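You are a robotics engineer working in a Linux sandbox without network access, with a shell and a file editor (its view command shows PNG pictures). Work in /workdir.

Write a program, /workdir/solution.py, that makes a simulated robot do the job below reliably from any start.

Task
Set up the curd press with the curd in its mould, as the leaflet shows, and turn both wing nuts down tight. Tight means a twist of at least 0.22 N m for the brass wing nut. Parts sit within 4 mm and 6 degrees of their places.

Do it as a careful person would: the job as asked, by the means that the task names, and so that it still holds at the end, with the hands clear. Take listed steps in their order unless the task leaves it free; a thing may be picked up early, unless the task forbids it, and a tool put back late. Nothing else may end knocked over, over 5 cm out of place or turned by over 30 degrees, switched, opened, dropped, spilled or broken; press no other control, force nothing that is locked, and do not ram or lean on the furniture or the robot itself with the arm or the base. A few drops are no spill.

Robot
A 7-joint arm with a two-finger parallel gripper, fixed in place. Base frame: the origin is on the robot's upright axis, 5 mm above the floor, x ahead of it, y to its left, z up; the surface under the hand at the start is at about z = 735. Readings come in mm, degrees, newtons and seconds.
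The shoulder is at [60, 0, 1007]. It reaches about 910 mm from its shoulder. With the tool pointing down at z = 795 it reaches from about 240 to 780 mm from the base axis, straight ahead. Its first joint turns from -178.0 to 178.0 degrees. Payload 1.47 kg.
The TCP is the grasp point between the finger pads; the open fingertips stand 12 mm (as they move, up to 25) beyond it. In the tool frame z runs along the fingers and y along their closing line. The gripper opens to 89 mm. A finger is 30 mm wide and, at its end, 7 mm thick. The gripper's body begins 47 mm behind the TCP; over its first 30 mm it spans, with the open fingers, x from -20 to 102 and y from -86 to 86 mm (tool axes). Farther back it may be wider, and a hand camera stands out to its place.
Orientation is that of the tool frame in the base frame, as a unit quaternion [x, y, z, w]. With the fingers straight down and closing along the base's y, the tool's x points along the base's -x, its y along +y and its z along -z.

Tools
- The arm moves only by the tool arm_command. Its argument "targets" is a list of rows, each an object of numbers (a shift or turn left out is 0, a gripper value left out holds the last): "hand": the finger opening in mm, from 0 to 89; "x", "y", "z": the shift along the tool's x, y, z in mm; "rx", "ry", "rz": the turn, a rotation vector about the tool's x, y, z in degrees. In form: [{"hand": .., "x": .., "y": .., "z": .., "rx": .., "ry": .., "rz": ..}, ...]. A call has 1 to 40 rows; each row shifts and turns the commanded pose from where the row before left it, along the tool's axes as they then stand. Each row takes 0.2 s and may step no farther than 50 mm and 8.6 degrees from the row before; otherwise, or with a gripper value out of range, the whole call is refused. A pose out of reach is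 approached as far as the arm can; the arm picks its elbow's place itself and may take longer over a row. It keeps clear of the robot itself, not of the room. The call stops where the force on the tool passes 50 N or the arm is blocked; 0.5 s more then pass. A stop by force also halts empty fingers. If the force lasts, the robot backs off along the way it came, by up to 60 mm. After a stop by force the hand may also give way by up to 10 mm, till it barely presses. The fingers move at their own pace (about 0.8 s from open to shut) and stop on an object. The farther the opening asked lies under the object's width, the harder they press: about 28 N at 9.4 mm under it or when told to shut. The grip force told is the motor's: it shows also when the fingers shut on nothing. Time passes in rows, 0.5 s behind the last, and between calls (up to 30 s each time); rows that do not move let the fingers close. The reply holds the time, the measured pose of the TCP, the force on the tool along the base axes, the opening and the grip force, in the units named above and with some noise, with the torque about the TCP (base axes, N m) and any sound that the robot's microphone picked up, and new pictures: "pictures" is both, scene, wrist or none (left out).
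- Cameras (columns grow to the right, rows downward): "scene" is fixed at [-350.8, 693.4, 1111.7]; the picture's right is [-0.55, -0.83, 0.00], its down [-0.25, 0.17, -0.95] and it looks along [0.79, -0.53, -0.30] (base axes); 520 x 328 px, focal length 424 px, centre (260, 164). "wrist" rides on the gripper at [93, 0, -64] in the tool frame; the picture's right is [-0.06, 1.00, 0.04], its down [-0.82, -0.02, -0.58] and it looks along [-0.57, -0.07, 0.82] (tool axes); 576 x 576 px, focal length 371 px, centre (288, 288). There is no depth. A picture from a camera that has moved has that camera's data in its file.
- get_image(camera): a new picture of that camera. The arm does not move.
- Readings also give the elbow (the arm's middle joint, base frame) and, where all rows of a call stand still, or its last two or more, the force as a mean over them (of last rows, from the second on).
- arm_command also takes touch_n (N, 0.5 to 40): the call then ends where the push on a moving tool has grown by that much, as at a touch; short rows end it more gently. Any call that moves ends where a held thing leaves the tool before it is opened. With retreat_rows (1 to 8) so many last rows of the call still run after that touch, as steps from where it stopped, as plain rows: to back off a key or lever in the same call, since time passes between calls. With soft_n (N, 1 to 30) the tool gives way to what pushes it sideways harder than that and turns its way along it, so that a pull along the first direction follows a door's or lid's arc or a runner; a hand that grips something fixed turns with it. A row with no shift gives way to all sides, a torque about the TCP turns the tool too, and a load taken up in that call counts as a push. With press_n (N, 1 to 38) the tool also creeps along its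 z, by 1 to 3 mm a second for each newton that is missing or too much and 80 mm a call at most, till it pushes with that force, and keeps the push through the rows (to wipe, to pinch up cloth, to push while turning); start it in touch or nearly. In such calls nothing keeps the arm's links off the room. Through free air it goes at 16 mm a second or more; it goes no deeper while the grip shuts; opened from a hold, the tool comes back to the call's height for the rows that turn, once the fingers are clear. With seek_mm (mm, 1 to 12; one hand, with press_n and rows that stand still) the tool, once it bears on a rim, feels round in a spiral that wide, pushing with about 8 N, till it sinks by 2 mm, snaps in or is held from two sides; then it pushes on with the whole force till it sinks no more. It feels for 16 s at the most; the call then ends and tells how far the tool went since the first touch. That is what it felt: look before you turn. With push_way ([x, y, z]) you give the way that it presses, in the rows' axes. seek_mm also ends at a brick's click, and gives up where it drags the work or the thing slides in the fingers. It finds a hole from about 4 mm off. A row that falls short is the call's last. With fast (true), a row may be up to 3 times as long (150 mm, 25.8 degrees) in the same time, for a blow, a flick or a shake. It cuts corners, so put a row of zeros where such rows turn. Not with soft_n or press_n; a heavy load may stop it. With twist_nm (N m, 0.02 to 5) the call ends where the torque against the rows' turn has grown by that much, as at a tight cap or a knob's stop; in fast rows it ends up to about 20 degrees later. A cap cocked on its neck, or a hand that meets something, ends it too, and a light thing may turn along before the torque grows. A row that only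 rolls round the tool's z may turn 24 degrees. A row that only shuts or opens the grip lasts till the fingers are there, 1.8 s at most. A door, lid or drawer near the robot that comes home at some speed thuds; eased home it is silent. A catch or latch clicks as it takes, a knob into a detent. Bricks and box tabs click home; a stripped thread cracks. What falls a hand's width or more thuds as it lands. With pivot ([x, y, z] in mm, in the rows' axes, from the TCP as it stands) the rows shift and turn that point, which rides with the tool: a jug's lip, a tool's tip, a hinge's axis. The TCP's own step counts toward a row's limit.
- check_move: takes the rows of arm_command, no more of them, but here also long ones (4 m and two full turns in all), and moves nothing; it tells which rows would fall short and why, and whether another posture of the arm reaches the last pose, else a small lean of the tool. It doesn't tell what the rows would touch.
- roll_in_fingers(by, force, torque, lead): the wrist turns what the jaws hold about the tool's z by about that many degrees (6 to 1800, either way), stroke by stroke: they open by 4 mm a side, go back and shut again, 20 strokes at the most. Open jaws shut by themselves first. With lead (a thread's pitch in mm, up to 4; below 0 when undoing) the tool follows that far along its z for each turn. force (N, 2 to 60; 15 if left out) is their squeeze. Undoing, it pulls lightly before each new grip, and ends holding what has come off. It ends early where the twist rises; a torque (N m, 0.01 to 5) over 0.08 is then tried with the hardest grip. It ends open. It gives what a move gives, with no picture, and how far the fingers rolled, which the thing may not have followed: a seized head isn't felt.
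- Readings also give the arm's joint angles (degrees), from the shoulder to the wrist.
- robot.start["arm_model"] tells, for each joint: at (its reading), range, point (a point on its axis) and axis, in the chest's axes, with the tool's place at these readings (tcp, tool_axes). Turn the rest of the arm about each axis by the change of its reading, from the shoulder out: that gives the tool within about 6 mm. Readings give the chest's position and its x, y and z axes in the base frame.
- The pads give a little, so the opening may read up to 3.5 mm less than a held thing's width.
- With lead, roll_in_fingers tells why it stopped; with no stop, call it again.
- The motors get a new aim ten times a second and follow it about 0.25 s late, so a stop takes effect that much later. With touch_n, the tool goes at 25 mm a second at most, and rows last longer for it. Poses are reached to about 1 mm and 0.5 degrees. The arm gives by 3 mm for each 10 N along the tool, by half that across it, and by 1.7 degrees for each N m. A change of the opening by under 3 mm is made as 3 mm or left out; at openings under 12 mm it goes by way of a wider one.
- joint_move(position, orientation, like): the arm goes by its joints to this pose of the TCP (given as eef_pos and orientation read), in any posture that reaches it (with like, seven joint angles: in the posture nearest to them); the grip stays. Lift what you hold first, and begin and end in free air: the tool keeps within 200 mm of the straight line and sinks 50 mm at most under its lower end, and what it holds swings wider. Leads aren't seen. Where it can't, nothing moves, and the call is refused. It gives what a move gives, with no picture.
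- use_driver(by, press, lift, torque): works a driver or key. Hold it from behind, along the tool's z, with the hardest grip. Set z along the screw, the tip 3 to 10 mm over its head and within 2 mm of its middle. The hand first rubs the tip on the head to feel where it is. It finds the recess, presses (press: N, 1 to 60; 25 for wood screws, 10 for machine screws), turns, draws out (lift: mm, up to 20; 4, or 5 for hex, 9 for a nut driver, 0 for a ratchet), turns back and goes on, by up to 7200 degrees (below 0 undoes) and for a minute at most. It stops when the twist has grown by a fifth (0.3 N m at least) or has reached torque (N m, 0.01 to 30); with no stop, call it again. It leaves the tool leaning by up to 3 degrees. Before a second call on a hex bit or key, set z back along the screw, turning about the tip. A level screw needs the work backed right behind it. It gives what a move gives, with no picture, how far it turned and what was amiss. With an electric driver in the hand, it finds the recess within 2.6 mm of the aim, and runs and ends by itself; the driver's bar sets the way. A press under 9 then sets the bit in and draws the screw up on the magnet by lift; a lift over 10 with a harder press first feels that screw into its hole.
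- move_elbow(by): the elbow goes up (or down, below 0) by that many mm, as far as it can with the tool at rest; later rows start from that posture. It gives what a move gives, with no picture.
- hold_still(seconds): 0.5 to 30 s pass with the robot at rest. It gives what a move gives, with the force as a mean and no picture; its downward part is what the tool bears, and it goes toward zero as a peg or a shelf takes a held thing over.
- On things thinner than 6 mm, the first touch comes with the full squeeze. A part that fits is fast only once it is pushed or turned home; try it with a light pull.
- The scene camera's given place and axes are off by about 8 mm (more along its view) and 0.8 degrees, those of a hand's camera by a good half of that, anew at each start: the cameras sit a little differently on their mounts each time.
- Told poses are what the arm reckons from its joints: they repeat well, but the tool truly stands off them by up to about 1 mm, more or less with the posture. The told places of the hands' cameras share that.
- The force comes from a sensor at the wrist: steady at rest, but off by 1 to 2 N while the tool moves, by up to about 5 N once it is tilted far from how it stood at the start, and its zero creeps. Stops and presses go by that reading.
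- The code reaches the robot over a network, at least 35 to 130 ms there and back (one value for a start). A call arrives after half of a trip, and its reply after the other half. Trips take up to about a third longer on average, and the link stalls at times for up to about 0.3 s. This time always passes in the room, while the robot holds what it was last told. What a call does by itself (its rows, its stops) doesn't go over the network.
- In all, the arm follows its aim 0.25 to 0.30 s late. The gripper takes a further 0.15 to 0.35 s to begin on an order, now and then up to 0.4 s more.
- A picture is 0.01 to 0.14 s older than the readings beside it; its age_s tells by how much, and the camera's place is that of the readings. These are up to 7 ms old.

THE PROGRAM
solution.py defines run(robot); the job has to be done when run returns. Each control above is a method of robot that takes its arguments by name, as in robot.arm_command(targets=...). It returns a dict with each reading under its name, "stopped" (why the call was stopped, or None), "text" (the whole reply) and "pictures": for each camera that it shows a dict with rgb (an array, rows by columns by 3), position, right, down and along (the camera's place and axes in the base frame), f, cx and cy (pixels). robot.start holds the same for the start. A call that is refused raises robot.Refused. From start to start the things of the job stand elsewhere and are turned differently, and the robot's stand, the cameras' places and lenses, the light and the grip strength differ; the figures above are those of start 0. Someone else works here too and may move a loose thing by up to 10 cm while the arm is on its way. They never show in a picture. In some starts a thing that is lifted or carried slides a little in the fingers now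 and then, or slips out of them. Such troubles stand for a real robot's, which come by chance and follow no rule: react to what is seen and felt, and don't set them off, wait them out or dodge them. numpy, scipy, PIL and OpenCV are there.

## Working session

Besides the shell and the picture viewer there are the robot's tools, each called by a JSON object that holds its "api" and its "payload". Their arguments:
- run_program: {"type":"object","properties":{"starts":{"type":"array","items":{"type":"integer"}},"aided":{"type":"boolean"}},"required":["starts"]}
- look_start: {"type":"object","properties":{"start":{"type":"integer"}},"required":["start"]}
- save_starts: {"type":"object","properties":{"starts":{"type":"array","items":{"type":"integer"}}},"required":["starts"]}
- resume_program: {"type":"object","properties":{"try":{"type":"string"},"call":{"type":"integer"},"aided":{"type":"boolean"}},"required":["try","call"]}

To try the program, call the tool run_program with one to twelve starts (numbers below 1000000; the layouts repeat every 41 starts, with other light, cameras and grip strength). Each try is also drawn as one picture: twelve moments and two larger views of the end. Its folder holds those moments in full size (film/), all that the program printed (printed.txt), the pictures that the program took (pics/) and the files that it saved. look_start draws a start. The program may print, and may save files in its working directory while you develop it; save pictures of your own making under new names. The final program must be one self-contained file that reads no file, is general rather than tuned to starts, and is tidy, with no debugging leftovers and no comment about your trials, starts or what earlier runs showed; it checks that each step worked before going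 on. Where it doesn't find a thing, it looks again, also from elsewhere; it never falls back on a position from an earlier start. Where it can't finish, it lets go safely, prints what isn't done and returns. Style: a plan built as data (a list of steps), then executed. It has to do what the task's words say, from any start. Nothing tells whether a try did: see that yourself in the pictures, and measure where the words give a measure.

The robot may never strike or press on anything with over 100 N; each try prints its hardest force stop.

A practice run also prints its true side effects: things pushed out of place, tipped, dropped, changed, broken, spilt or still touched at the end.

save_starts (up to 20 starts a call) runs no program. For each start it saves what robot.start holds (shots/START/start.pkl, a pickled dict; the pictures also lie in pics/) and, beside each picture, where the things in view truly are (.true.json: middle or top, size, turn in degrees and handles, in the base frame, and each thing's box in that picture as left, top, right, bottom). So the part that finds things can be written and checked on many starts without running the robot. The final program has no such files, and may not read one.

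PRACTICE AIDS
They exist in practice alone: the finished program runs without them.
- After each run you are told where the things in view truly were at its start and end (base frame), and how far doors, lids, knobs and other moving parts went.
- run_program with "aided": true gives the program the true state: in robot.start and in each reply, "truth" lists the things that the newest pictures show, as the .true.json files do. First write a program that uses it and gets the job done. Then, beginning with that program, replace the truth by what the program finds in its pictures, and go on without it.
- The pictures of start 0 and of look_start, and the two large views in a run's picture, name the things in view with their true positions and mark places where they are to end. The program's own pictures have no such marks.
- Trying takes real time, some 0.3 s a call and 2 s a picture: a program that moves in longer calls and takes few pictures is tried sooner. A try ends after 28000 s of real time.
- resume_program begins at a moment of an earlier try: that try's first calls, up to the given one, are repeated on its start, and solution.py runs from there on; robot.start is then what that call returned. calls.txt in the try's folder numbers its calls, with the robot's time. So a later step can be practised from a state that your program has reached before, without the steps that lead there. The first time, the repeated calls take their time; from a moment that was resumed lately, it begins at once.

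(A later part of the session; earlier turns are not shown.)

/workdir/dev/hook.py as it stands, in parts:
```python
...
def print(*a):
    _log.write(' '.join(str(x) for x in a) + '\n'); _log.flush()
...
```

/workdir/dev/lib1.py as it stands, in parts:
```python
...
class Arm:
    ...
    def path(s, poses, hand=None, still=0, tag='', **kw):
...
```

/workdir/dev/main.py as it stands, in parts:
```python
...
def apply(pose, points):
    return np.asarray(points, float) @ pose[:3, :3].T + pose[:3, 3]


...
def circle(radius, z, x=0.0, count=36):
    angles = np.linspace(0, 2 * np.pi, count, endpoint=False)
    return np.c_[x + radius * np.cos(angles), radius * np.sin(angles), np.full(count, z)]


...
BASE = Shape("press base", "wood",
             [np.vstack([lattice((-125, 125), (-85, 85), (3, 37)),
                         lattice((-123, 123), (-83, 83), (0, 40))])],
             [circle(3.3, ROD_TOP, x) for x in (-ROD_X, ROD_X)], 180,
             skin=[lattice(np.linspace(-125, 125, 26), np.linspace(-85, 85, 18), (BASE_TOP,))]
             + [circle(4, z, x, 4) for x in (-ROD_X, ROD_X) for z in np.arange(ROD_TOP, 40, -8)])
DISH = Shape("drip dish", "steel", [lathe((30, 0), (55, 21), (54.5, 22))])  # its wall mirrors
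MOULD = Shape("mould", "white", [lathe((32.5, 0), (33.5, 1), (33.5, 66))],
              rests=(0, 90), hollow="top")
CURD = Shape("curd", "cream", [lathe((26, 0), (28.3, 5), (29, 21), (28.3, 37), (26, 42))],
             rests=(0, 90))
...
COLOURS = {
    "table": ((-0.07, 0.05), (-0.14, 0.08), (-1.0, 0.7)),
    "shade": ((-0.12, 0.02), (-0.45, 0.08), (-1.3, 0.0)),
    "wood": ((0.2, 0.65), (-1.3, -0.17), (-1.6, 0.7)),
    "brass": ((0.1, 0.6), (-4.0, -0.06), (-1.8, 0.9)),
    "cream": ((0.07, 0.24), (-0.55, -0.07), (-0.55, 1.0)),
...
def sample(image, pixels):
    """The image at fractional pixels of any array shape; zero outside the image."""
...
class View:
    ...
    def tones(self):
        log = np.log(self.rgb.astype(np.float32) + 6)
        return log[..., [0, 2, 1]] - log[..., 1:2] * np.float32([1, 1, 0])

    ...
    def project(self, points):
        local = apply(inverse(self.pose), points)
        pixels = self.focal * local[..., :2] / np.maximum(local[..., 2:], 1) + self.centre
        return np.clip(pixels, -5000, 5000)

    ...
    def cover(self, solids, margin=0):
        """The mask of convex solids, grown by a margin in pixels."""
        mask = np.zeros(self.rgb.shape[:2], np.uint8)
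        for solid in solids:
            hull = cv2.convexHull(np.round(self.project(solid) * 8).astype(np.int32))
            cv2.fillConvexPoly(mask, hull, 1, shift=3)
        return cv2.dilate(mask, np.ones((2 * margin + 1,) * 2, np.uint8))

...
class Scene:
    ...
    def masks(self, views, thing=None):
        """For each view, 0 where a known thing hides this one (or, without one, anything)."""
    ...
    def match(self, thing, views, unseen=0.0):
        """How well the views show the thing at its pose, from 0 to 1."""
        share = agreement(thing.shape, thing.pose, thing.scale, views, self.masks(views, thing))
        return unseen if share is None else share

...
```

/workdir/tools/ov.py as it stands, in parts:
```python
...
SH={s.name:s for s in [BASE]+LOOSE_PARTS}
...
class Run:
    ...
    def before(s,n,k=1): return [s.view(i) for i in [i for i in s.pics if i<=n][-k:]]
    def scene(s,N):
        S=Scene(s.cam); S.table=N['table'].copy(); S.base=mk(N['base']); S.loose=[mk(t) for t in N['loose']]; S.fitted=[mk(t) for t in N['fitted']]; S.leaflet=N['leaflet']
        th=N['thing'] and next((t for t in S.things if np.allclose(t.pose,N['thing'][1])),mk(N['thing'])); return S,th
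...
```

View /workdir/pics/a.png

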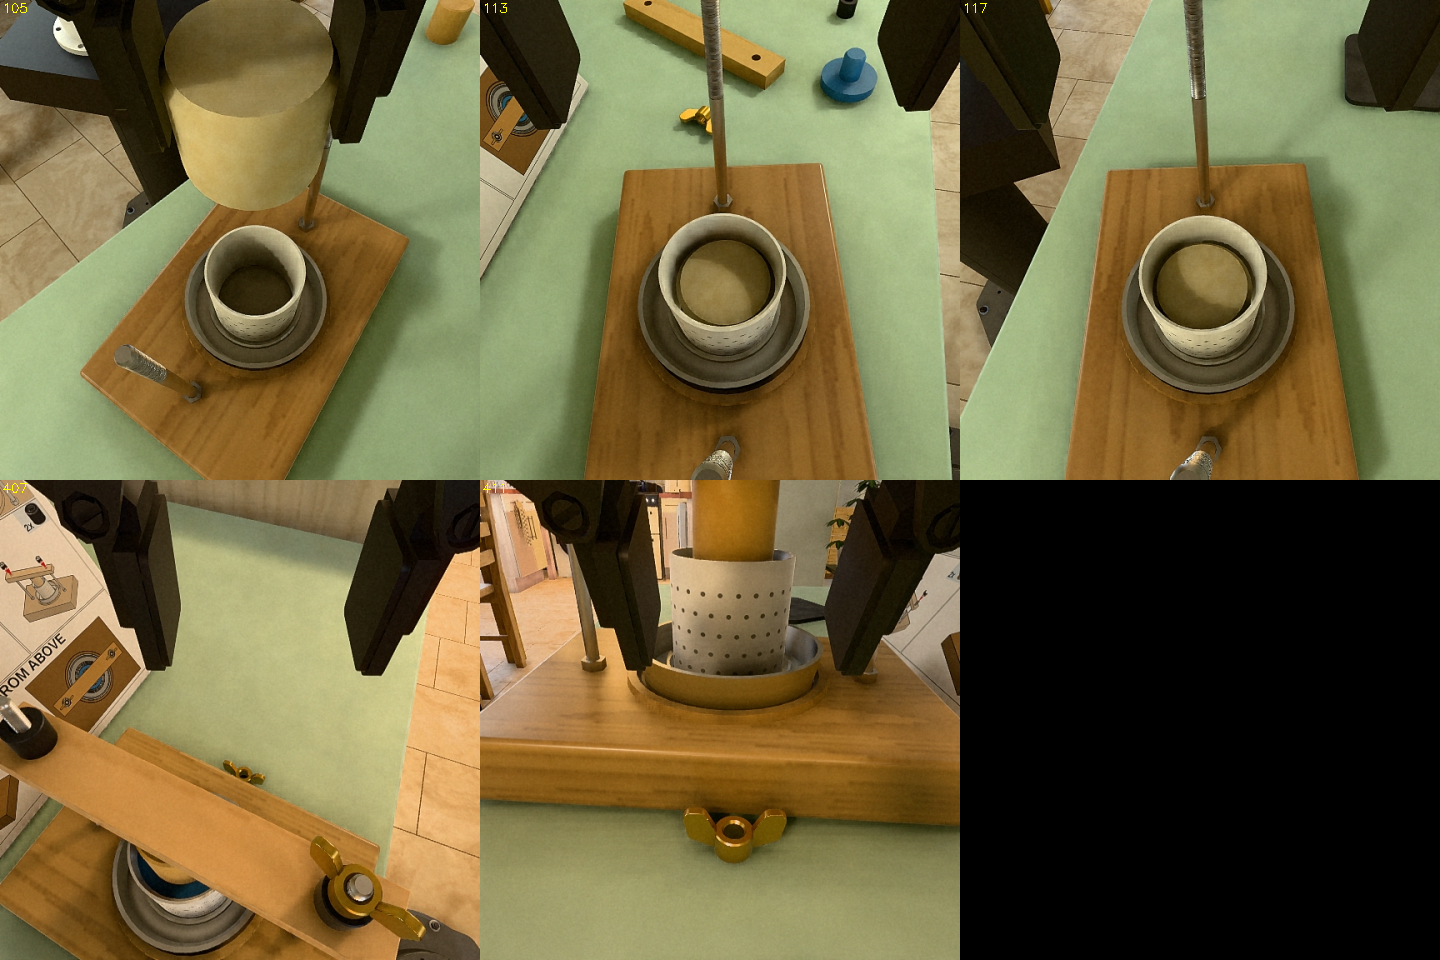

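```bash
cd /workdir && cat src/4_scene.py
```

```text
# ---------------------------------------------------------------- the scene

@dataclass(eq=False)
class Thing:
    shape: Shape
    pose: np.ndarray
    scale: float

    @property
    def solids(self):
        return [apply(self.pose, solid * self.scale) for solid in self.shape.solids]

    @property
    def points(self):
        return apply(self.pose, self.shape.points * self.scale)

    @property
    def middle(self):
        points = self.shape.points
        return apply(self.pose, (points.min(axis=0) + points.max(axis=0)) / 2 * self.scale)

    @property
    def foot(self):
        return self.points[:, 2].min()

    def settle(self, levels, rest):
        """Tip it till its axis stands at this angle, and put it on the nearest of the levels."""
        hinge, middle = np.cross(UP, self.pose[:3, 2]) + 1e-6 * self.pose[:3, 0], self.middle
        self.pose = turn(*unit(hinge) * (rest - tilt(self.pose))) @ self.pose
        if lies(self.pose) and not self.shape.period:  # a round thing is rolled till its y is level
            self.pose = self.pose @ turn(z=azimuth(self.pose[2]))
        self.pose = shift(*middle - self.middle) @ self.pose
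        self.pose = raised(self.pose, min(np.subtract(levels, self.foot), key=abs))


def panel(corner, across, up, spacing=20):
    """Points that fill a parallelogram."""
    steps = [np.linspace(0, 1, int(norm(side) / spacing) + 2) for side in (across, up)]
    return corner + lattice(*steps, (0,))[:, :2] @ np.array([across, up])


class Scene:
    """Where things are, as far as the pictures have shown."""

    def __init__(self, camera):
        self.camera = camera
        self.table = shift(300, 0, NOMINAL_TABLE_Z)  # its middle; x points away from the robot
        self.base = None
        self.loose, self.fitted, self.doubted = [], [], []
        self.leaflet, self.furniture = [], np.zeros((0, 3))
        self.places = self.bareness = None

    @property
    def level(self):
        return self.table[2, 3]

    @property
    def scale(self):
        return self.base.scale if self.base else 1.0

    @property
    def things(self):
        return [self.base] + self.fitted + self.loose if self.base else []

    def learn_tint(self, views):
        """The table is the greenest large surface within reach."""
        grid = level_grid(shift(z=self.level), 800, 800, 10)
        within = abs(norm(grid[..., :2]) - 600) < 200
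        tones = np.vstack([sample(view.tones, view.project(grid))
                           [within & (sample(view.clear, view.project(grid)) > 0.99)]
                           for view in views])
        tones = tones[tones[:, 2] > np.median(tones[:, 2]) - 0.7]
        redness = tones[:, 0] + 0.3 * tones[:, 1]
        greenest = tones[redness < np.percentile(redness, 15)]
        self.camera.table_tone = commonest(tones, np.median(greenest, axis=0))

    def find_table(self, views):
        grid = level_grid(shift(300, 0, self.level), 1100, 1300, 10)
        shown = evidence(views, "table", grid, [view.clear for view in views])
        shown *= np.interp(norm(grid[..., :2]), (750, 1150), (1, 0.2))  # a wall may look alike
        attitudes = [turn(z=yaw) for yaw in np.arange(0, 180, 1.5)]
        places = likeliest_places(TABLE.solids, attitudes, shown, grid, 1)
        if not places:
            raise Trouble("the table is not to be seen")
        self.table = places[0] @ turn(z=0 if places[0][:2, 0] @ places[0][:2, 3] > 0 else 180)

    def find_furniture(self, views, points):
        """Mark the wall, the counter on the right and the leaflet as things to keep off."""
        back_right = apply(self.table, (290, -540, 0))
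        panels = [panel(back_right, 1080 * self.table[:3, 1], 400 * UP, 30),
                  panel(back_right, -700 * self.table[:3, 0], 185 * UP)]
        local = apply(inverse(self.table), points)
        points = points[(abs(local - (0, 0, 175)) < (280, 530, 125)).all(axis=1)]
        if len(points) >= 20:
            corner, across, slope = self.find_leaflet(views, points)
            panels.append(panel(corner, across, slope, 15))
            self.leaflet = [panel(corner, across, slope, 1000)]
            for share, end in itertools.product(np.linspace(0.1, 1, 10), (corner, corner + across)):
                panels.append(np.linspace(end + share * slope, end + share * slope * (1, 1, 0), 14))
        self.furniture = np.vstack(panels)

    def find_leaflet(self, views, points):
        """A lower corner and the two sides of the sloping sheet that most of the points lie on."""
        triples = np.random.default_rng(0).choice(points, (300, 3))
        normals = unit(np.cross(triples[:, 1] - triples[:, 0], triples[:, 2] - triples[:, 0]))
        near = abs(((points - triples[:, :1]) * normals[:, None]).sum(2)) < 4
        sheet = points[near[(near.sum(1) * norm(normals[:, :2]).round()).argmax()]]
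        middle = sheet.mean(axis=0)
        normal = np.linalg.svd(sheet - middle, full_matrices=False)[2][2]
        across = unit(np.cross(UP, normal))
        slope = np.cross(normal, across)
        middle -= slope * (middle[2] - self.level) / slope[2]
        ends = []
        for way in (-across, across):  # each end is where some view shows the table instead
            steps = np.percentile((sheet - middle) @ way, 97) + np.arange(0, 200, 4)
            grid = middle + steps[:, None, None] * way + np.arange(10, 60, 5)[:, None] * slope
            bare = np.max([evidence([view], "table", grid, [view.clear]).mean(1)
                           for view in views], axis=0) > 0.6
            ends.append(middle + way * steps[np.r_[bare[:-1], True].argmax()])
        return ends[0], ends[1] - ends[0], slope * LEAFLET_ASPECT * norm(ends[1] - ends[0])

    def find_bare_places(self, views):
        """Note how far each place on the table is from its edges and from unknown things."""
        grid = level_grid(self.table, 280, 530, 10)
        bare = evidence(views, "table", grid, self.masks(views), unseen=1) > 0.25
        bare = cv2.morphologyEx(np.uint8(bare), cv2.MORPH_CLOSE, np.ones((3, 3)))
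        away = cv2.distanceTransform(np.pad(bare, 1), cv2.DIST_L2, 3)[1:-1, 1:-1]
        self.places, self.bareness = grid.reshape(-1, 3), 10 * away.ravel()

    def obstacles(self, without=()):
        """Points on everything that stands on or by the table."""
        return np.vstack([self.furniture] + [
            apply(thing.pose, np.vstack(thing.shape.solids + thing.shape.skin) * thing.scale)
            for thing in self.things if thing not in without])

    def masks(self, views, thing=None):
        """For each view, 0 where a known thing hides this one (or, without one, anything)."""
        masks = []
        for view in views:
            solids = list(self.leaflet) if thing is None else []
            for other in self.things:
                if thing is None or other is not thing and self.in_front(other, thing, view):
                    solids += other.solids
            masks.append(view.clear * (1 - view.cover(solids, 2)))
        return masks

    @staticmethod
    def in_front(one, other, view):
        if abs(one.foot - other.foot) > 8 or norm((one.middle - other.middle)[:2]) < 15:
            return one.foot > other.foot
        eye = origin(view.pose)
        return norm((one.middle - eye)[:2]) < norm((other.middle - eye)[:2])

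    def match(self, thing, views, unseen=0.0):
        """How well the views show the thing at its pose, from 0 to 1."""
        share = agreement(thing.shape, thing.pose, thing.scale, views, self.masks(views, thing))
        return unseen if share is None else share

    def presence(self, thing, views):
        """The share of the thing's place in the views that has its colour."""
        covers = [view.cover(thing.solids) * mask for view, mask in zip(views, self.masks(views, thing))]
        coloured = [cover * view.likeness(thing.shape.colour) for view, cover in zip(views, covers)]
        return np.sum(coloured) / max(np.sum(covers), 1)

    def refine(self, thing, views, freedom, **options):
        thing.pose, thing.scale = fit(thing.shape, thing.pose, thing.scale, views,
                                      self.masks(views, thing), freedom, **options)

    def candidates(self, shape, rest, views, masks):
        """The likeliest places for a part that lies on the table, turned by rest."""
        model = Thing(shape, turn(x=rest), self.scale)
        centred = shift(*-model.middle) @ model.pose
        height = model.middle[2] - model.foot
        grid = level_grid(raised(self.table, height), 285, 525, 5 if shape is BASE else 2.5)
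        yaws = np.arange(0, 360 if rest % 180 else shape.period or 1, 5 if shape.rims else 15)
        covered = 1 - evidence(views, "table", grid, masks, unseen=1)
        coloured = cv2.morphologyEx(evidence(views, shape.colour, grid, masks), cv2.MORPH_CLOSE,
                                    np.ones((19, 19) if shape is MOULD else (1, 1)))  # dark inside
        shown = np.float32(covered * coloured * (norm(grid[..., :2]) < 1060))
        places = likeliest_places([solid * self.scale for solid in shape.solids],
                                  [turn(z=yaw) @ centred for yaw in yaws], shown, grid, 3)
        return [Thing(shape, place, self.scale) for place in places]

    def find(self, shape, views):
        """The thing of this shape, not yet known, that the views show best; or None."""
        masks, best, best_merit = self.masks(views), None, 0.35
        for rest in shape.rests:
            for rank, thing in enumerate(self.candidates(shape, rest, views, masks)):
                seen = [view for view in views if view.shows(thing.middle)]
                if not seen:
                    continue
                self.refine(thing, seen, [10, 10, 3, 0, 0, 10, 0], reaches=(10, 6, 3, 2))
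                doubts = rank + (rest != shape.rests[0]) + sum(
                    other.shape is shape and norm(other.middle - thing.middle) < 15
                    for other in self.doubted)
                merit = self.match(thing, seen) * 0.87 ** doubts
                if merit > best_merit:
                    best, best_merit = thing, merit
        return best

    def take_stock(self, views):
        """Forget the loose parts that the views show to be gone, and find the missing ones."""
        for thing in list(self.loose):
            if self.match(thing, views, unseen=1) < 0.3:
                self.loose.remove(thing)
        known = [thing.shape for thing in self.things]
        for shape in LOOSE_PARTS:
            if shape in known:
                known.remove(shape)
            elif thing := self.find(shape, views):
                self.loose.append(thing)

    def track(self, thing, views):
        """Measure a loose thing anew. False if the views don't show it about where it was."""
        levels = [self.level, self.level + SLATE_TOP * self.scale, max(thing.foot, self.level + 30)]
        known, middle, options = thing.pose, thing.middle, []
        for rest in thing.shape.rests:
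            for yaw in range(0, 180, 45) if rest and not lies(known) else [0]:
                thing.pose = shift(*middle) @ turn(z=yaw) @ shift(*-middle) @ known
                for rise, reaches in ((3, (20, 14, 8, 4, 2)), (0, (4, 2, 2))):
                    thing.settle(levels, rest)
                    self.refine(thing, views, [6, 6, rise, 0, 0, 10, 0], reaches=reaches)
                unusual = rest != thing.shape.rests[0]
                options.append((self.match(thing, views) - 0.08 * unusual, thing.pose))
        merit, resting = max(options, key=lambda option: option[0])
        thing.pose = resting
        self.refine(thing, views, [6, 6, 3, 2, 2, 10, 0], reaches=(14, 8, 4, 2, 2))  # it may lean
        gain = self.match(thing, views) - merit - 0.1 * (thing.shape in (NUT, SPACER))
        if gain < 0.1 or norm(rotation_vector(thing.pose @ inverse(resting))[:2]) < 6:
            thing.pose = resting
        if thing.shape.hollow and not lies(thing.pose) and self.upside_down(thing, views[-1]):
            thing.settle(levels, 180)
        return self.match(thing, views) > 0.35 and self.match(thing, views[-1:]) > 0.2

    def upside_down(self, thing, view):
        """Whether a standing, hollow thing has the wrong end up. The open end is partly dark."""
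        radius, _, height = thing.shape.points.max(axis=0) * thing.scale
        face = np.vstack([circle(radius * share, height) for share in (0.2, 0.4, 0.7, 0.85)])
        light = sample(view.tones, view.project(apply(thing.pose, face)))[:, 2]
        return (np.ptp(np.percentile(light, (10, 90))) > 0.65) != (thing.shape.hollow == "top")

    def has_moved(self, thing, view, limit, hidden=()):
        """Whether one picture, less some solids in the way, shows a thing so far off its place."""
        masks = [self.masks([view], thing)[0] * (1 - view.cover(hidden, 5))]
        found, _ = fit(thing.shape, thing.pose, thing.scale, [view], masks, [4, 4, 0, 0, 0, 0, 0],
                       reaches=(24, 16, 8, 4))
        before, after = (agreement(thing.shape, pose, thing.scale, [view], masks) or 0
                         for pose in (thing.pose, found))
        return norm(origin(found) - origin(thing.pose)) > limit and before < max(after - 0.1, 0.2)

    def move_press(self, pose):
        """The base stands at this pose now, with all that is on it."""
        pose = raised(pose, self.base.pose[2, 3] - pose[2, 3])
        if pose[:3, 0] @ self.base.pose[:3, 0] < 0:
            pose = pose @ turn(z=180)
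        change = pose @ inverse(self.base.pose)
        for thing in [self.base] + self.fitted:
            thing.pose = change @ thing.pose
```

```bash
cd /workdir && cat src/3_vision.py; for p in "drip dish" mould curd follower "pusher block" "pressure bar" spacer; do echo -n "$p: "; grep -h "fitted off.* $p \[" runs/01[6-9]*/log.txt runs/02*/log.txt | awk '{printf "%.2f/%s ", $6, $4}' | tr ' ' '\n' | sort -n | tr '\n' ' '; echo; done
```

```text
# ---------------------------------------------------------------- the hand camera

# Ranges of log(red / green), log(blue / green) and log(green), each less the table's.
COLOURS = {
    "table": ((-0.07, 0.05), (-0.14, 0.08), (-1.0, 0.7)),
    "shade": ((-0.12, 0.02), (-0.45, 0.08), (-1.3, 0.0)),
    "wood": ((0.2, 0.65), (-1.3, -0.17), (-1.6, 0.7)),
    "brass": ((0.1, 0.6), (-4.0, -0.06), (-1.8, 0.9)),
    "cream": ((0.07, 0.24), (-0.55, -0.07), (-0.55, 1.0)),
    "white": ((0.04, 0.22), (-0.07, 0.25), (-0.5, 1.0)),
    "steel": ((0.055, 0.3), (-0.36, 0.2), (-1.9, 0.7)),
    "blue": ((-4.0, -0.2), (0.2, 1.5), (-1.8, 0.7)),
    "black": ((-4.0, 4.0), (-4.0, 4.0), (-6.0, -0.75)),
}


def tip_reach(gap):
    """How far the fingertips stand beyond the TCP; they swing on 55 mm links."""
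    return np.sqrt(55.0 ** 2 - (gap / 2 - 9) ** 2) - 30


def finger_solids(gap):
    """The fingers and their links as convex pieces in the tool frame."""
    tip, inner = tip_reach(gap), gap / 2
    pieces = [lattice((-15, 15), (inner, inner + 7), (tip - 16, tip)),
              lattice((-15, 15), (inner, inner + 13), (tip - 50, tip - 14)),
              np.vstack([lattice((-15, 15), (inner + 2, inner + 20), (tip - 42,)),
                         lattice((-15, 15), (min(inner, 25), inner + 48), (tip - 75,))])]
    return [piece * [1, side, 1] for piece in pieces for side in (-1, 1)]


def sample(image, pixels):
    """The image at fractional pixels of any array shape; zero outside the image."""
    grid = np.asarray(pixels, np.float32)
    if not grid.size:
        return np.zeros(grid.shape[:-1] + image.shape[2:])
    values = cv2.remap(image, grid.reshape(len(grid), -1, 2), None, cv2.INTER_LINEAR)
    return values.reshape(grid.shape[:-1] + image.shape[2:])


def commonest(tones, guess):
    """The tone at the peak of the hue's density that lies nearest to the guess."""
    for width in (0.08, 0.06, 0.04, 0.03, 0.03):
        near = norm(tones[:, :2] - guess[:2]) < width
        if near.sum() > 200:
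            guess = np.median(tones[near], axis=0)
    return guess


@dataclass
class Camera:
    """What is learnt of the hand camera: how far it sits off its told place, and its tint."""
    correction: np.ndarray = field(default_factory=lambda: np.eye(4))
    table_tone: np.ndarray = None


class View:
    """One picture of the hand camera, with the pose of the tool."""

    def __init__(self, camera, picture, tool, gap):
        self.camera, self.tool, self.gap = camera, tool, gap
        self.rgb = np.ascontiguousarray(picture["rgb"], np.uint8)
        self.focal = picture["f"]
        self.centre = np.array([picture["cx"], picture["cy"]]) - 0.5
        axes = np.column_stack([picture[name] for name in ("right", "down", "along")])
        self.told = shift(*picture["position"]) @ turn(*rotation_vector(axes))
        self._likeness = {}

    @property
    def tones(self):
        log = np.log(self.rgb.astype(np.float32) + 6)
        return log[..., [0, 2, 1]] - log[..., 1:2] * np.float32([1, 1, 0])

    @property
    def pose(self):
        return self.told @ self.camera.correction

    def project(self, points):
        local = apply(inverse(self.pose), points)
        pixels = self.focal * local[..., :2] / np.maximum(local[..., 2:], 1) + self.centre
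        return np.clip(pixels, -5000, 5000)

    def shows(self, point):
        return bool((abs(self.project(point) - self.centre) < self.centre - 10).all())

    def cover(self, solids, margin=0):
        """The mask of convex solids, grown by a margin in pixels."""
        mask = np.zeros(self.rgb.shape[:2], np.uint8)
        for solid in solids:
            hull = cv2.convexHull(np.round(self.project(solid) * 8).astype(np.int32))
            cv2.fillConvexPoly(mask, hull, 1, shift=3)
        return cv2.dilate(mask, np.ones((2 * margin + 1,) * 2, np.uint8))

    def fingers(self, margin):
        return self.cover([apply(self.tool, solid) for solid in finger_solids(self.gap)], margin)

    @cached_property
    def clear(self):
        """1 where the fingers don't hide the scene."""
        mask = 1 - self.fingers(5).astype(np.float32)
        return np.pad(mask[3:-3, 3:-3], 3)

    @cached_property
    def table_tone(self):
        return commonest(self.tones[::3, ::3].reshape(-1, 3), self.camera.table_tone)

    def likeness(self, colour):
        """For each pixel, from 0 to 1, how much it looks like that colour."""
        if colour not in self._likeness:
            tones = cv2.GaussianBlur(self.tones, (0, 0), 0.7) - np.float32(self.table_tone)
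            low, high = np.float32(COLOURS[colour]).T
            inside = np.minimum(tones - low, high - tones) / np.float32([0.04, 0.08, 0.3])
            self._likeness[colour] = np.clip(inside + 0.5, 0, 1).prod(axis=2)
            if colour == "black":
                self._likeness[colour] *= 1 - self.likeness("shade")
        return self._likeness[colour]


def match_features(views):
    """Matched features: the told camera poses (n, 2, 4, 4) and the rays in them (n, 2, 3)."""
    sift = cv2.SIFT_create(700, contrastThreshold=0.02, enable_precise_upscale=True)
    found = []
    for view in views:
        grey = cv2.cvtColor(view.rgb, cv2.COLOR_RGB2GRAY)
        keys, descriptors = sift.detectAndCompute(grey, 1 - view.fingers(25))
        if len(keys) > 2:
            flat = (np.array([key.pt for key in keys]) - view.centre) / view.focal
            found.append((view.told, unit(np.c_[flat, np.ones(len(flat))]), descriptors))
    poses, rays = [], []
    for (pose_a, rays_a, a), (pose_b, rays_b, b) in itertools.combinations(found, 2):
        for best, second in cv2.BFMatcher().knnMatch(a, b, k=2):
            if best.distance < 0.75 * second.distance:
                poses.append((pose_a, pose_b))
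                rays.append((rays_a[best.queryIdx], rays_b[best.trainIdx]))
    if len(poses) < 50:
        raise Trouble("the hand camera's pictures have too little in common")
    return np.array(poses), np.array(rays)


def calibrate(camera, views):
    """Find how the camera truly sits on the hand. Gives the points that were seen twice."""
    def correction(x):
        return shift(*x[:3]) @ turn(*x[3:])

    def sightlines(x, chosen):
        true = poses[chosen] @ correction(x)
        return true[..., :3, 3], np.einsum("nkij,nkj->nki", true[..., :3, :3], rays[chosen])

    def misses(x, chosen):
        starts, ways = sightlines(x, chosen)
        normals = np.cross((starts[:, 1] - starts[:, 0])[:, None], ways)
        return views[0].focal * (normals[:, 0] * ways[:, 1]).sum(1) / (norm(norm(normals)) + 1e-6)

    poses, rays = match_features(views)
    x, everything, usual = np.zeros(6), slice(None), np.repeat([8.0, 1.0], 3)
    for limit in (12, 4, 1.5):
        chosen = abs(misses(x, everything)) < limit
        x = least_squares(lambda y: np.r_[misses(y, chosen), y / usual], x,
                          loss="soft_l1", f_scale=limit / 5).x
    camera.correction = correction(x)

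    starts, ways = sightlines(x, abs(misses(x, everything)) < 1)
    normal = np.cross(ways[:, 0], ways[:, 1])
    depth = (np.cross(starts[:, 1] - starts[:, 0], ways[:, 1]) * normal).sum(1)
    depth /= norm(normal) ** 2 + 1e-12
    return (starts[:, 0] + ways[:, 0] * depth[:, None])[(norm(normal) > 0.15) & (depth > 100)]


def outline(view, solids, spacing=4.0):
    """Points on the outline that convex solids make in a view, and its outward normals there."""
    flats = [view.project(solid).astype(np.float32) for solid in solids]
    orders = [cv2.convexHull(flat, returnPoints=False)[:, 0] for flat in flats]
    hulls = [flat[order] for flat, order in zip(flats, orders)]
    sides = [np.roll(hull, -1, axis=0) - hull for hull in hulls]
    outward = [unit(side[:, ::-1] * [1, -1]) for side in sides]
    points, normals = [], []
    for k, solid in enumerate(solids):
        ends = np.r_[0, np.cumsum(norm(sides[k]))]
        count = int(np.clip(ends[-1] / spacing, 24, 160))
        place = np.interp((np.arange(count) + 0.5) / count * ends[-1], ends, np.arange(len(ends)))
        index = np.minimum(place.astype(int), len(sides[k]) - 1)
        share = (place - index)[:, None]
        corners = solid[orders[k]]
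        here = corners[index] * (1 - share) + np.roll(corners, -1, axis=0)[index] * share
        pixels, bare = view.project(here), np.ones(count, bool)
        for other in set(range(len(solids))) - {k}:
            bare &= ((pixels[:, None] - hulls[other]) * outward[other]).sum(2).max(1) > 1.5
        points.append(here[bare])
        normals.append(outward[k][index][bare])
    return np.vstack(points), np.vstack(normals)


def rim_normals(view, rim):
    pixels = view.project(rim)
    return unit((np.roll(pixels, -1, axis=0) - np.roll(pixels, 1, axis=0))[:, ::-1] * [1, -1])


def find_edges(view, clear, points, normals, reach, colour=None):
    """How many pixels along its normal each point's edge lies, and how sure that is.

    With a colour, edges that have it on their inner side alone count most.
    """
    offsets = np.arange(-np.ceil(reach) - 3, np.ceil(reach) + 3.1, 0.5)
    lines = view.project(points)[:, None] + offsets[:, None] * normals[:, None]
    profile = sample(view.rgb.astype(np.float32), lines)
    strength = norm(profile[:, 8:-4] - profile[:, 4:-8])
    strength /= 25 + np.median(profile[..., 1], axis=1, keepdims=True)
    merit = np.minimum(strength, 0.25) + 0.3 * strength
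    if colour:
        like = sample(view.likeness(colour), lines)
        merit *= np.clip(like[:, :-12] - like[:, 12:], 0.05, 1)
    seen = sample(clear, lines) > 0.99
    merit *= seen[:, :-12] * seen[:, 12:] * np.exp(-0.7 * (offsets[6:-6] / reach) ** 2)
    rows = np.arange(len(points))[:, None]
    best = merit.argmax(axis=1)[:, None]
    around = np.clip(best + np.arange(-3, 4), 0, merit.shape[1] - 1)
    peak = strength[rows, around]
    peak = np.maximum(peak - 0.6 * peak.max(axis=1, keepdims=True), 1e-9)
    found = (peak * offsets[6:-6][around]).sum(1) / peak.sum(1)
    return found, np.minimum(merit[rows, best][:, 0] / 0.2, 1) * seen[:, len(offsets) // 2]


def fit(shape, pose, scale, views, masks, freedom, axes=np.eye(4), reaches=(8, 4, 2, 2)):
    """Move a shape till its edges lie on those in the views. Gives its pose and scale.

    The freedom tells how far it may be off: three shifts and three turns in the given axes,
    and the scale in percent. Masks, one for each view, are 0 where it is hidden.
    """
    free = np.flatnonzero(freedom)
    stiffness = 1 / np.asarray(freedom, float)[free]
    pivot = moved_to(axes, apply(pose, shape.points.mean(axis=0) * scale))

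    def change(x):
        grown = np.diag([1 + x[6] / 100] * 3 + [1])
        return pivot @ shift(*x[:3]) @ turn(*x[3:6]) @ grown @ inverse(pivot)

    x = np.zeros(7)
    for reach in reaches:
        placed = change(x) @ pose
        nudges = [change(x + 0.1 * np.eye(7)[k]) @ inverse(change(x)) for k in free]
        slopes, errors, weights = [], [], []
        for view, mask in zip(views, masks):
            solids = [apply(placed, solid * scale) for solid in shape.solids]
            edges = [(*outline(view, solids), shape.colour)]
            for rim in (apply(placed, rim * scale) for rim in shape.rims):
                edges.append((rim, rim_normals(view, rim), None))
            for points, normals, colour in edges:
                error, weight = find_edges(view, mask, points, normals, reach, colour)
                moved = view.project(np.array([apply(nudge, points) for nudge in nudges]))
                slopes.append(((moved - view.project(points)) * normals).sum(2).T / 0.1)
                errors.append(error)
                weights.append(weight)
        slopes, errors, weights = np.vstack(slopes), np.hstack(errors), np.hstack(weights)
        step = np.zeros(len(free))
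        for width in (reach, reach / 2, reach / 3, reach / 4):
            weighted = slopes.T * weights / (1 + ((errors - slopes @ step) / width) ** 2)
            step = np.linalg.solve(weighted @ slopes + np.diag(stiffness ** 2),
                                   weighted @ errors - stiffness ** 2 * x[free])
        x[free] += step
    growth = 1 + x[6] / 100
    return change(x) @ pose @ np.diag([1 / growth] * 3 + [1]), scale * growth


def agreement(shape, pose, scale, views, masks):
    """The share of the outline with the shape's colour inside and not outside; None if unseen."""
    shares = []
    for view, mask in zip(views, masks):
        points, normals = outline(view, [apply(pose, solid * scale) for solid in shape.solids])
        lines = view.project(points)[:, None] + np.array([[-2.0], [3.0]]) * normals[:, None]
        seen = (sample(mask, lines) > 0.99).all(axis=1)
        if seen.sum() > len(seen) * (0.2 if shape in (BASE, BAR) else 0.4):
            like = sample(view.likeness(shape.colour), lines)[seen]
            shares.append(like[:, 0] * (1 - like[:, 1]))
    return np.hstack(shares).mean() if shares else None


def evidence(views, colour, grid, masks, unseen=0.0):
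    """How much of a colour the views show, on average, at each point of a grid."""
    total, count = np.full(grid.shape[:-1], 0.01 * unseen, np.float32), 0.01
    for view, mask in zip(views, masks):
        pixels = view.project(grid)
        seen = sample(mask, pixels)
        total, count = total + seen * sample(view.likeness(colour), pixels), count + seen
    return total / count


def level_grid(frame, half_x, half_y, cell):
    """A grid of points in a frame's xy plane; columns run along x."""
    x, y = np.meshgrid(np.arange(-half_x, half_x, cell), np.arange(-half_y, half_y, cell))
    return apply(frame, np.dstack([x, y, np.zeros_like(x)]))


def footprint_kernel(solids, cell):
    """A filter that answers to the solids, seen from above, on a bare background."""
    half = int(norm(np.vstack(solids)[:, :2]).max() / cell) + 7
    body = np.zeros((2 * half + 1,) * 2, np.uint8)
    for solid in solids:
        hull = cv2.convexHull(np.round((solid[:, :2] / cell + half) * 8).astype(np.int32))
        cv2.fillConvexPoly(body, hull, 1, shift=3)
    away = cv2.distanceTransform(1 - body, cv2.DIST_L2, 3)
    band = (away > 1) & (away < 6)
    return np.float32(body / body.sum() - band / band.sum())


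def likeliest_places(solids, attitudes, shown, grid, count):
    """The poses at which the solids' footprint best matches what is shown on a level grid."""
    cell = norm(grid[0, 1] - grid[0, 0])
    to_grid = turn(z=-azimuth(grid[0, 1] - grid[0, 0]))
    best, which = np.full(shown.shape, -1.0), np.zeros(shown.shape, int)
    for k, attitude in enumerate(attitudes):
        kernel = footprint_kernel([apply(to_grid @ attitude, solid) for solid in solids], cell)
        answer = cv2.filter2D(shown, -1, kernel, borderType=cv2.BORDER_CONSTANT)
        best, which = np.maximum(best, answer), np.where(answer > best, k, which)
    places = []
    while len(places) < count and best.max() > 0.15:
        peak = np.unravel_index(best.argmax(), best.shape)
        places.append(shift(*grid[peak]) @ attitudes[which[peak]])
        best[norm(grid - grid[peak]) < 30] = -1
    return places
drip dish: 0.87/0.9 0.87/0.9 0.87/1.4 0.88/1.2 0.88/1.2 0.90/1.3 0.90/1.9 0.91/1.7 0.91/1.7 0.93/3.2 0.94/1.4 0.94/1.7 0.95/2.0 0.96/1.2 0.98/1.4 0.99/0.8 1.00/0.9 1.00/1.0 1.00/1.1 1.00/1.6 1.00/1.7 1.00/1.8 1.00/1.9 1.00/1.9 1.00/1.9 
mould: 0.59/1.3 0.62/1.0 0.62/1.1 0.64/0.7 0.64/1.9 0.64/2.4 0.66/0.9 0.66/0.9 0.69/0.4 0.69/0.7 0.70/0.8 0.70/1.0 0.71/0.6 0.71/0.9 0.71/1.4 0.72/0.8 0.72/0.9 0.73/0.7 0.74/0.8 0.75/0.6 0.76/0.4 0.77/1.5 0.78/0.7 0.78/0.7 0.82/0.9 
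curd: 0.03/2.7 0.15/2.4 0.15/2.4 0.15/3.0 0.15/4.6 0.16/2.2 0.16/3.7 0.17/3.0 0.17/3.7 0.18/2.5 0.19/0.9 0.19/2.5 0.19/5.5 0.20/2.7 0.20/3.2 0.22/0.9 0.22/2.1 0.22/3.2 0.22/3.6 0.23/3.0 0.23/3.9 0.24/0.8 0.25/2.8 0.30/2.8 
follower: 0.61/0.9 0.61/1.3 0.62/1.0 0.63/1.1 0.64/0.6 0.64/1.0 0.65/1.0 0.65/1.2 0.65/1.3 0.66/1.0 0.66/1.0 0.66/1.0 0.66/1.2 0.66/1.3 0.66/1.4 0.67/1.0 0.68/1.0 0.68/1.1 0.68/2.9 0.70/0.9 0.70/1.1 0.76/1.1 0.76/1.3 
pusher block: 0.50/0.8 0.55/0.8 0.55/2.6 0.55/3.5 0.56/0.6 0.56/3.9 0.57/0.7 0.57/0.9 0.57/1.0 0.57/1.0 0.59/1.3 0.59/1.5 0.59/1.6 0.60/0.8 0.61/0.7 0.62/0.6 0.62/1.0 0.63/1.1 0.65/1.4 0.67/1.1 0.68/1.7 0.73/0.4 0.80/1.1 
pressure bar: 0.40/0.6 0.46/0.4 0.48/0.5 0.48/0.7 0.48/0.9 0.50/0.8 0.51/0.4 0.51/0.7 0.52/0.8 0.53/0.5 0.53/0.7 0.53/0.7 0.53/0.7 0.55/0.3 0.56/0.5 0.56/0.5 0.56/0.5 0.57/0.9 0.57/1.2 0.63/0.4 0.63/0.9 
spacer: 0.49/0.1 0.59/0.5 0.60/0.1 0.61/0.5 0.62/0.3 0.62/0.3 0.63/2.4 0.64/0.1 0.65/0.2 0.65/0.6 0.66/0.5 0.67/0.8 0.67/1.0 0.68/0.3 0.68/0.8 0.68/0.9 0.69/0.9 0.70/0.4 0.70/0.7 0.72/0.3 0.72/0.5 0.72/2.2 0.75/0.2 0.75/0.5 0.75/0.6 0.75/0.9 0.76/0.3 0.76/0.9 0.76/1.0 0.77/0.3 0.77/0.4 0.77/0.8 0.78/0.2 0.78/0.3 0.78/0.5 0.78/0.7 0.78/0.8 0.79/0.6 0.79/1.4 0.80/0.1 0.82/2.5 
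```

```bash
cd /workdir && python3 - <<'P'
import sys; sys.path.insert(0,'tools')
from ov import *
import os
for d in sorted(glob.glob('runs/01[67]_*')+glob.glob('runs/023_*')):
    try: R=Run(os.path.basename(d))
    except Exception as e: continue
    out=[]
    for N in R.notes:
        if N['text'].startswith('fitted') and N['thing'][0] in('mould','curd'):
            S,th=R.scene(N); mould=[t for t in S.things+[th] if t.shape is MOULD][0]
            face=apply(mould.pose,np.vstack([circle(r,46) for r in (5,10,15)])*S.scale)
            T=np.vstack([sample(v.tones,v.project(face))-v.table_tone for v in R.before(N['n'],2)])
            out.append(f"{N['thing'][0]} {np.median(T,axis=0).round(2).tolist()}")
    import re
    print(R.name,re.sub(r'(\.\d\d)\d+',r'\1',' | '.join(out)))
P
```

```text
016_start14 mould [0.23, -0.30, -1.20] | curd [0.17, -0.15, -0.03]
016_start16 mould [0.15, -0.31, -1.33] | curd [0.15, -0.18, -0.25]
016_start2 mould [0.20, -0.30, -1.21] | mould [0.20, -0.30, -1.16] | curd [0.18, -0.14, -0.00]
016_start20 mould [0.17, -0.40, -1.25] | curd [0.15, -0.15, -0.05]
016_start22 mould [0.21, -0.62, -1.22] | curd [0.17, -0.28, -0.10]
016_start4 mould [0.23, -0.28, -1.28] | curd [0.17, -0.17, -0.07]
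017_start10 mould [0.28, -0.30, -1.24] | curd [0.18, -0.18, -0.07]
017_start11 mould [0.23, -0.43, -1.34] | curd [0.18, -0.18, -0.20]
017_start12 mould [0.18, -0.25, -1.04] | curd [0.15, -0.15, 0.05]
017_start13 mould [0.20, -0.33, -1.36] | curd [0.14, -0.15, -0.07]
017_start24 mould [0.21, -0.28, -1.36] | curd [0.20, -0.18, -0.15]
017_start26 
017_start3 mould [0.21, -0.34, -1.13] | curd [0.17, -0.15, 0.00]
017_start5 mould [0.20, -0.34, -1.30] | curd [0.18, -0.20, -0.10]
017_start6 mould [0.18, -0.20, -1.17] | curd [0.17, -0.18, 0.03]
017_start7 mould [0.18, -0.27, -1.24] | curd [0.15, -0.18, -0.12]
017_start8 mould [0.23, -0.36, -1.33] | curd [0.15, -0.18, -0.09]
017_start9 mould [0.21, -0.23, -1.27] | curd [0.15, -0.12, 0.01]
023_start10 mould [0.28, -0.30, -1.27] | curd [0.18, -0.18, -0.07]
023_start24 mould [0.21, -0.31, -1.39] | curd [0.20, -0.18, -0.18]
023_start26 mould [0.33, -0.62, -1.39] | curd [0.25, -0.20, -0.31]
023_start27 mould [0.20, -0.20, -1.23] | curd [0.17, -0.15, 0.05]
023_start5 mould [0.20, -0.36, -1.33] | curd [0.18, -0.20, -0.07]
023_start8 mould [0.23, -0.34, -1.32] | curd [0.14, -0.15, -0.05]
```

```bash
cd /workdir && cat > tools/col.py <<'P'
import sys; sys.path.insert(0,'/workdir/tools')
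from ov import *
import os
seen=set(); A={}
for d in sorted(sum([glob.glob('/workdir/runs/'+g) for g in sys.argv[1:]],[])):
    if d.split('_')[-1] in seen: continue
    try: R=Run(os.path.basename(d)); N=[N for N in R.notes if N['text'].startswith('table felt')][0]
    except Exception as e: continue
    seen.add(d.split('_')[-1])
    S,_=R.scene(N); V=R.before(N['n'],13); out=[]
    for th in S.things:
        T=[]
        for v,m in zip(V,S.masks(V,th)):
            c=cv2.erode(v.cover(th.solids),np.ones((3,3)))*m>0.5
            if c.any(): T.append(v.tones[c]-v.table_tone)
        t=np.median(np.vstack(T),axis=0); A.setdefault(th.shape.name,[]).append(np.r_[t,S.match(th,V)])
        if th.shape in (BASE,MOULD,CURD,DISH): out.append(f"{th.shape.name[:4]} {t[0]:.2f} {t[1]:.2f} {t[2]:.2f} m{S.match(th,V):.2f}")
    print(R.name,len(S.loose),'%.2f %.2f %.2f'%tuple(R.cam.table_tone),'|',' | '.join(out),flush=True)
np.set_printoptions(precision=2)
for k,v in A.items(): print(k,COLOURS[SH[k].colour],np.min(v,0),np.median(v,0),np.max(v,0))
P
python3 tools/col.py '016_*' '017_*' '023_*'
```

```text
016_start14 10 -0.08 -0.16 4.87 | pres 0.36 -0.48 -0.22 m0.80 | drip 0.17 -0.03 -0.48 m0.98 | moul 0.14 0.05 0.02 m0.95 | curd 0.16 -0.12 0.20 m0.72
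016_start16 10 -0.09 -0.13 5.21 | pres 0.30 -0.57 -0.44 m0.81 | drip 0.12 0.01 -0.53 m0.91 | moul 0.10 0.00 -0.15 m0.70 | curd 0.14 -0.14 0.07 m0.74
016_start2 10 -0.06 -0.09 4.99 | pres 0.37 -0.49 -0.25 m0.88 | drip 0.16 -0.01 -0.30 m0.96 | moul 0.11 0.02 -0.01 m0.93 | curd 0.17 -0.10 0.30 m0.75
016_start20 10 -0.07 -0.14 5.00 | pres 0.30 -0.45 -0.22 m0.84 | drip 0.15 -0.05 -0.56 m0.95 | moul 0.09 0.01 -0.04 m0.91 | curd 0.15 -0.12 0.21 m0.75
016_start22 10 0.01 -0.31 5.10 | pres 0.33 -0.65 -0.41 m0.88 | drip 0.13 -0.04 -0.55 m0.89 | moul 0.09 -0.05 -0.02 m0.49 | curd 0.12 -0.18 0.19 m0.79
016_start4 10 -0.05 -0.21 5.04 | pres 0.37 -0.51 -0.25 m0.92 | drip 0.16 0.01 -0.41 m0.99 | moul 0.12 0.04 0.20 m0.87 | curd 0.16 -0.13 0.18 m0.80
017_start10 10 -0.06 -0.20 4.92 | pres 0.40 -0.44 -0.22 m0.71 | drip 0.20 0.02 -0.38 m0.92 | moul 0.12 0.09 -0.08 m0.84 | curd 0.16 -0.08 0.37 m0.51
017_start11 10 0.01 -0.16 5.17 | pres 0.39 -0.63 -0.38 m0.87 | drip 0.18 -0.07 -0.61 m0.79 | moul 0.10 0.02 0.02 m0.85 | curd 0.17 -0.14 0.06 m0.79
017_start12 10 -0.04 -0.12 4.85 | pres 0.33 -0.43 -0.19 m0.83 | drip 0.13 0.01 -0.28 m0.92 | moul 0.08 0.05 0.04 m0.89 | curd 0.14 -0.11 0.36 m0.78
017_start13 10 -0.11 -0.18 5.14 | pres 0.35 -0.52 -0.39 m0.88 | drip 0.16 -0.01 -0.54 m0.82 | moul 0.10 0.04 -0.06 m0.95 | curd 0.14 -0.10 0.27 m0.76
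017_start24 10 0.00 -0.35 5.19 | pres 0.37 -0.56 -0.41 m0.87 | drip 0.16 0.04 -0.47 m0.95 | moul 0.14 0.06 -0.08 m0.97 | curd 0.18 -0.06 0.25 m0.36
017_start3 10 -0.04 -0.30 4.95 | pres 0.38 -0.58 -0.20 m0.84 | drip 0.17 0.04 -0.27 m0.93 | moul 0.12 0.08 0.17 m0.92 | curd 0.15 -0.09 0.37 m0.56
017_start5 10 -0.12 -0.20 5.13 | pres 0.42 -0.58 -0.36 m0.86 | drip 0.18 0.02 -0.46 m0.93 | moul 0.13 0.03 0.01 m0.98 | curd 0.16 -0.13 0.24 m0.73
017_start6 10 -0.17 -0.15 5.15 | pres 0.35 -0.47 -0.18 m0.84 | drip 0.16 0.03 -0.38 m0.95 | moul 0.11 0.06 -0.07 m0.97 | curd 0.16 -0.14 0.28 m0.84
017_start7 10 -0.07 -0.19 5.25 | pres 0.35 -0.34 -0.35 m0.75 | drip 0.16 -0.04 -0.66 m1.00 | moul 0.09 -0.00 -0.08 m0.94 | curd 0.14 -0.17 0.10 m0.95
017_start8 10 0.02 -0.12 4.81 | pres 0.33 -0.51 -0.25 m0.81 | drip 0.15 0.00 -0.39 m0.89 | moul 0.07 0.04 0.17 m0.62 | curd 0.13 -0.12 0.30 m0.77
017_start9 10 -0.04 -0.12 4.91 | pres 0.35 -0.55 -0.25 m0.91 | drip 0.15 0.00 -0.48 m0.86 | moul 0.09 0.07 0.02 m0.81 | curd 0.14 -0.09 0.29 m0.60
023_start26 10 -0.12 -0.31 5.22 | pres 0.46 -0.55 -0.53 m0.91 | drip 0.23 -0.02 -0.64 m0.98 | moul 0.17 0.03 -0.25 m0.95 | curd 0.24 -0.14 0.03 m0.57
023_start27 10 -0.01 -0.05 4.92 | pres 0.36 -0.39 -0.18 m0.84 | drip 0.18 -0.04 -0.47 m0.92 | moul 0.11 0.02 0.08 m1.00 | curd 0.16 -0.14 0.26 m0.92
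press base ((0.2, 0.65), (-1.3, -0.17), (-1.6, 0.7)) [ 0.3  -0.65 -0.53  0.71] [ 0.36 -0.51 -0.25  0.84] [ 0.46 -0.34 -0.18  0.92]
pressure bar ((0.2, 0.65), (-1.3, -0.17), (-1.6, 0.7)) [ 0.25 -0.47 -0.15  0.76] [ 0.3  -0.32  0.02  0.95] [ 0.37 -0.26  0.15  1.  ]
drip dish ((0.055, 0.3), (-0.36, 0.2), (-1.9, 0.7)) [ 0.12 -0.07 -0.66  0.79] [ 0.16  0.   -0.47  0.93] [ 0.23  0.04 -0.27  1.  ]
mould ((0.04, 0.22), (-0.07, 0.25), (-0.5, 1.0)) [ 0.07 -0.05 -0.25  0.49] [ 0.11  0.04 -0.01  0.92] [0.17 0.09 0.2  1.  ]
curd ((0.07, 0.24), (-0.55, -0.07), (-0.55, 1.0)) [ 0.12 -0.18  0.03  0.36] [ 0.16 -0.12  0.25  0.75] [ 0.24 -0.06  0.37  0.95]
follower ((-4.0, -0.2), (0.2, 1.5), (-1.8, 0.7)) [-0.76  0.4  -0.61  0.75] [-0.62  0.49 -0.44  0.95] [-0.49  0.62 -0.29  1.  ]
pusher block ((0.2, 0.65), (-1.3, -0.17), (-1.6, 0.7)) [ 0.26 -0.6  -0.21  0.8 ] [ 0.32 -0.46 -0.02  0.96] [ 0.4  -0.27  0.11  1.  ]
wing nut ((0.1, 0.6), (-4.0, -0.06), (-1.8, 0.9)) [ 0.26 -1.88 -0.92  0.66] [ 0.33 -1.15 -0.36  0.89] [ 0.42 -0.63 -0.14  0.99]
spacer ((-4.0, 4.0), (-4.0, 4.0), (-6.0, -0.75)) [ 0.01 -0.41 -2.26  0.63] [ 0.1  -0.1  -1.56  0.92] [ 0.2   0.05 -1.26  1.  ]
```

```bash
cd /workdir && cat tools/t6.py tools/t5.py tools/ed.py; grep -n "def circle" -A4 src/1_geometry.py
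```

```text
# t6.py runs: offline check of take_stock on the survey pictures and of track on later ones (aided runs)
import sys,os; sys.path.insert(0,'/workdir/tools')
from ov import *
rng=np.random.default_rng(0)
for d in sorted(sum([glob.glob('/workdir/runs/'+a) for a in sys.argv[1:]],[])):
    R=Run(os.path.basename(d)); N=[n for n in R.notes if n['text'].startswith('table felt')][0]; S,_=R.scene(N)
    vs=[R.view(i) for i in R.pics if 0<i<=N['n']][-13:]; T=list({str(t['centre']):t for v in vs for t in v.truth}.values())
    S.loose=[]; S.take_stock(vs); o=[]
    for t in S.loose:
        e=err(t,T); m=S.match(t,[v for v in vs if v.shows(t.middle)])
        if not norm(e[:2])<4 or m<.55 or t.shape is NUT: o.append(f"{t.shape.name.split()[-1]} e{norm(e[:2]):.0f} m{m:.2f} t{tilt(t.pose):.0f}")
    ms=[]
    for N in R.notes:
        if N['text']=='tracked':
            S,th=R.scene(N); vs=R.before(N['n'],2); th.pose=shift(*rng.normal(0,2,2))@th.pose; ok=S.track(th,vs); e=err(th,vs[-1].truth); m=S.match(th,vs[-1:]) or 0
            if m<.55 or norm(e[:2])>1.6 or min(tilt(th.pose),abs(tilt(th.pose)-90))>1: ms.append(f"#{N['n']} {th.shape.name.split()[-1]} e{norm(e[:2]):.1f} m{m:.2f} t{tilt(th.pose):.0f}")
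    print(R.name,len(S.things),'; '.join(o),'|','; '.join(ms),flush=True)
import sys,time; sys.path[:0]=['/workdir/tools','/workdir/dev']
from t3 import *
from common import truth,start
def scene_of(s):
    T=truth(s); S=Scene(Camera()); b=[t for t in T if 'base' in t['name']][0]; k=b['size'][0]/250; z=b['foot_top_z'][0]
    S.base=Thing(BASE,shift(*b['centre'][:2],z)@turn(z=b['yaw']),k)
    for sh in dict.fromkeys(LOOSE_PARTS):
        for t in T:
            if t['name']==TN[sh.name]:
                th=Thing(sh,turn(z=t['yaw'])@turn(x=90*(t['tilt']>45)),k); th.pose=shift(*(t['centre']-th.middle))@th.pose; S.loose.append(th)
    A=np.vstack([t.points for t in S.things]); l=[t for t in T if t['name']=='leaflet']
    yaw=min(np.arange(-5,5.1)+l[0]['yaw']+90 if l else range(-2,62),key=lambda y:np.ptp(A@direction(y)))
    P=apply(turn(z=-yaw),np.vstack([t.points for t in S.things])); 
    S.table=turn(z=yaw)@shift(P[:,0].min()+260,min(P[:,1].min()+490,(P[:,1].min()+P[:,1].max())/2),z)
    S.find_furniture([],np.zeros((0,3)))
    l=[t for t in T if t['name']=='leaflet']
    if l: l=l[0]; F=shift(*l['centre'][:2],z)@turn(z=l['yaw']+90); w,d,h=l['size']; 
    else: F=turn(z=yaw)@shift(max(P[abs(P[:,1]-P[0:16,1].mean())<215,0].max()+130,P[:,0].min()+420),P[0:16,1].mean(),z); w,d,h=420,195,270
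    S.furniture=np.vstack([S.furniture,panel(apply(F,(-d/2,-w/2,0)),w*F[:3,1],F[:3,:3]@(d*.85,0,h*1.1),15)])
    g=level_grid(S.table,280,530,10); S.places=g.reshape(-1,3); S.bareness=10*cv2.distanceTransform(np.pad(np.ones(g.shape[:2],np.uint8),1),cv2.DIST_L2,3)[1:-1,1:-1].ravel()
    return S
if __name__=='__main__':
  for s in eval(sys.argv[1]):
    S=scene_of(s); L=Linkage(start(s)); o=[]; t0=time.time()
    for sh,x,z in ((DISH,0,40),(MOULD,0,44),(CURD,0,90),(FOLLOWER,0,90),(BLOCK,0,102),(BAR,0,149),(SPACER,-85,167),(SPACER,85,167),(NUT,-85,185),(NUT,85,185)):
      w=sh.name.split()[-1][:3]
      try:
        c=[(best_grasp(L,S,t),t) for t in S.loose if t.shape is sh]
        if not c: continue
        g,th=min(c,key=lambda c:c[0].cost if c[0] else 1e9)
        for i in range(4):
            S.loose.remove(th)
            if g is None: w+=' NONE(%d)'%L.distance(th.middle); break
            held=Thing(sh,inverse(g.pose)@th.pose,th.scale); cl=Space(L,S,g.opening).descent(g.pose,HOVER)[0]; ln=180-tilt(g.pose)
            if not g.square or cl<10: w+=' %s%d%s'%('e'*(abs(g.grip.cant)>45)+'c'*int(abs(g.pose[2,1])>.05),round(np.degrees(np.arccos(min(1,-g.pose[2,2])))),'/%d'%cl if cl<10 else '')
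            if g.square:
                seat=S.base.pose@shift(x*S.scale,0,z*S.scale); best_delivery(L,S,held,seat,(203-z)*S.scale+20,g.opening-4,180*(sh is NUT)); S.fitted.append(Thing(sh,seat,S.scale)); break
            th=best_rest(L,S,held,moved_to(th.pose,np.zeros(3)),g.opening); S.loose.append(th); g=best_grasp(L,S,th)
        else: w+=' LOOP'
      except Trouble as e: w+=' !'+str(e)[:14]
      if len(w)>3 and w!='nut 0 55': o.append(w)
    print(s,'; '.join(o),'%ds'%(time.time()-t0),flush=True)
def sub(f,*pairs):
    f='/workdir/'+f; s=open(f).read()
    for a,b in zip(pairs[::2],pairs[1::2]):
        assert a in s,(f,a); s=s.replace(a,b)
    open(f,'w').write(s)
def between(f,a,b,new):
    f='/workdir/'+f; s=open(f).read(); i=s.index(a); j=s.index(b,i+1) if b else len(s)
    open(f,'w').write(s[:i]+new+s[j:])
98:def circle(radius, z, x=0.0, count=36):
99-    angles = np.linspace(0, 2 * np.pi, count, endpoint=False)
100-    return np.c_[x + radius * np.cos(angles), radius * np.sin(angles), np.full(count, z)]
101-
102-
```

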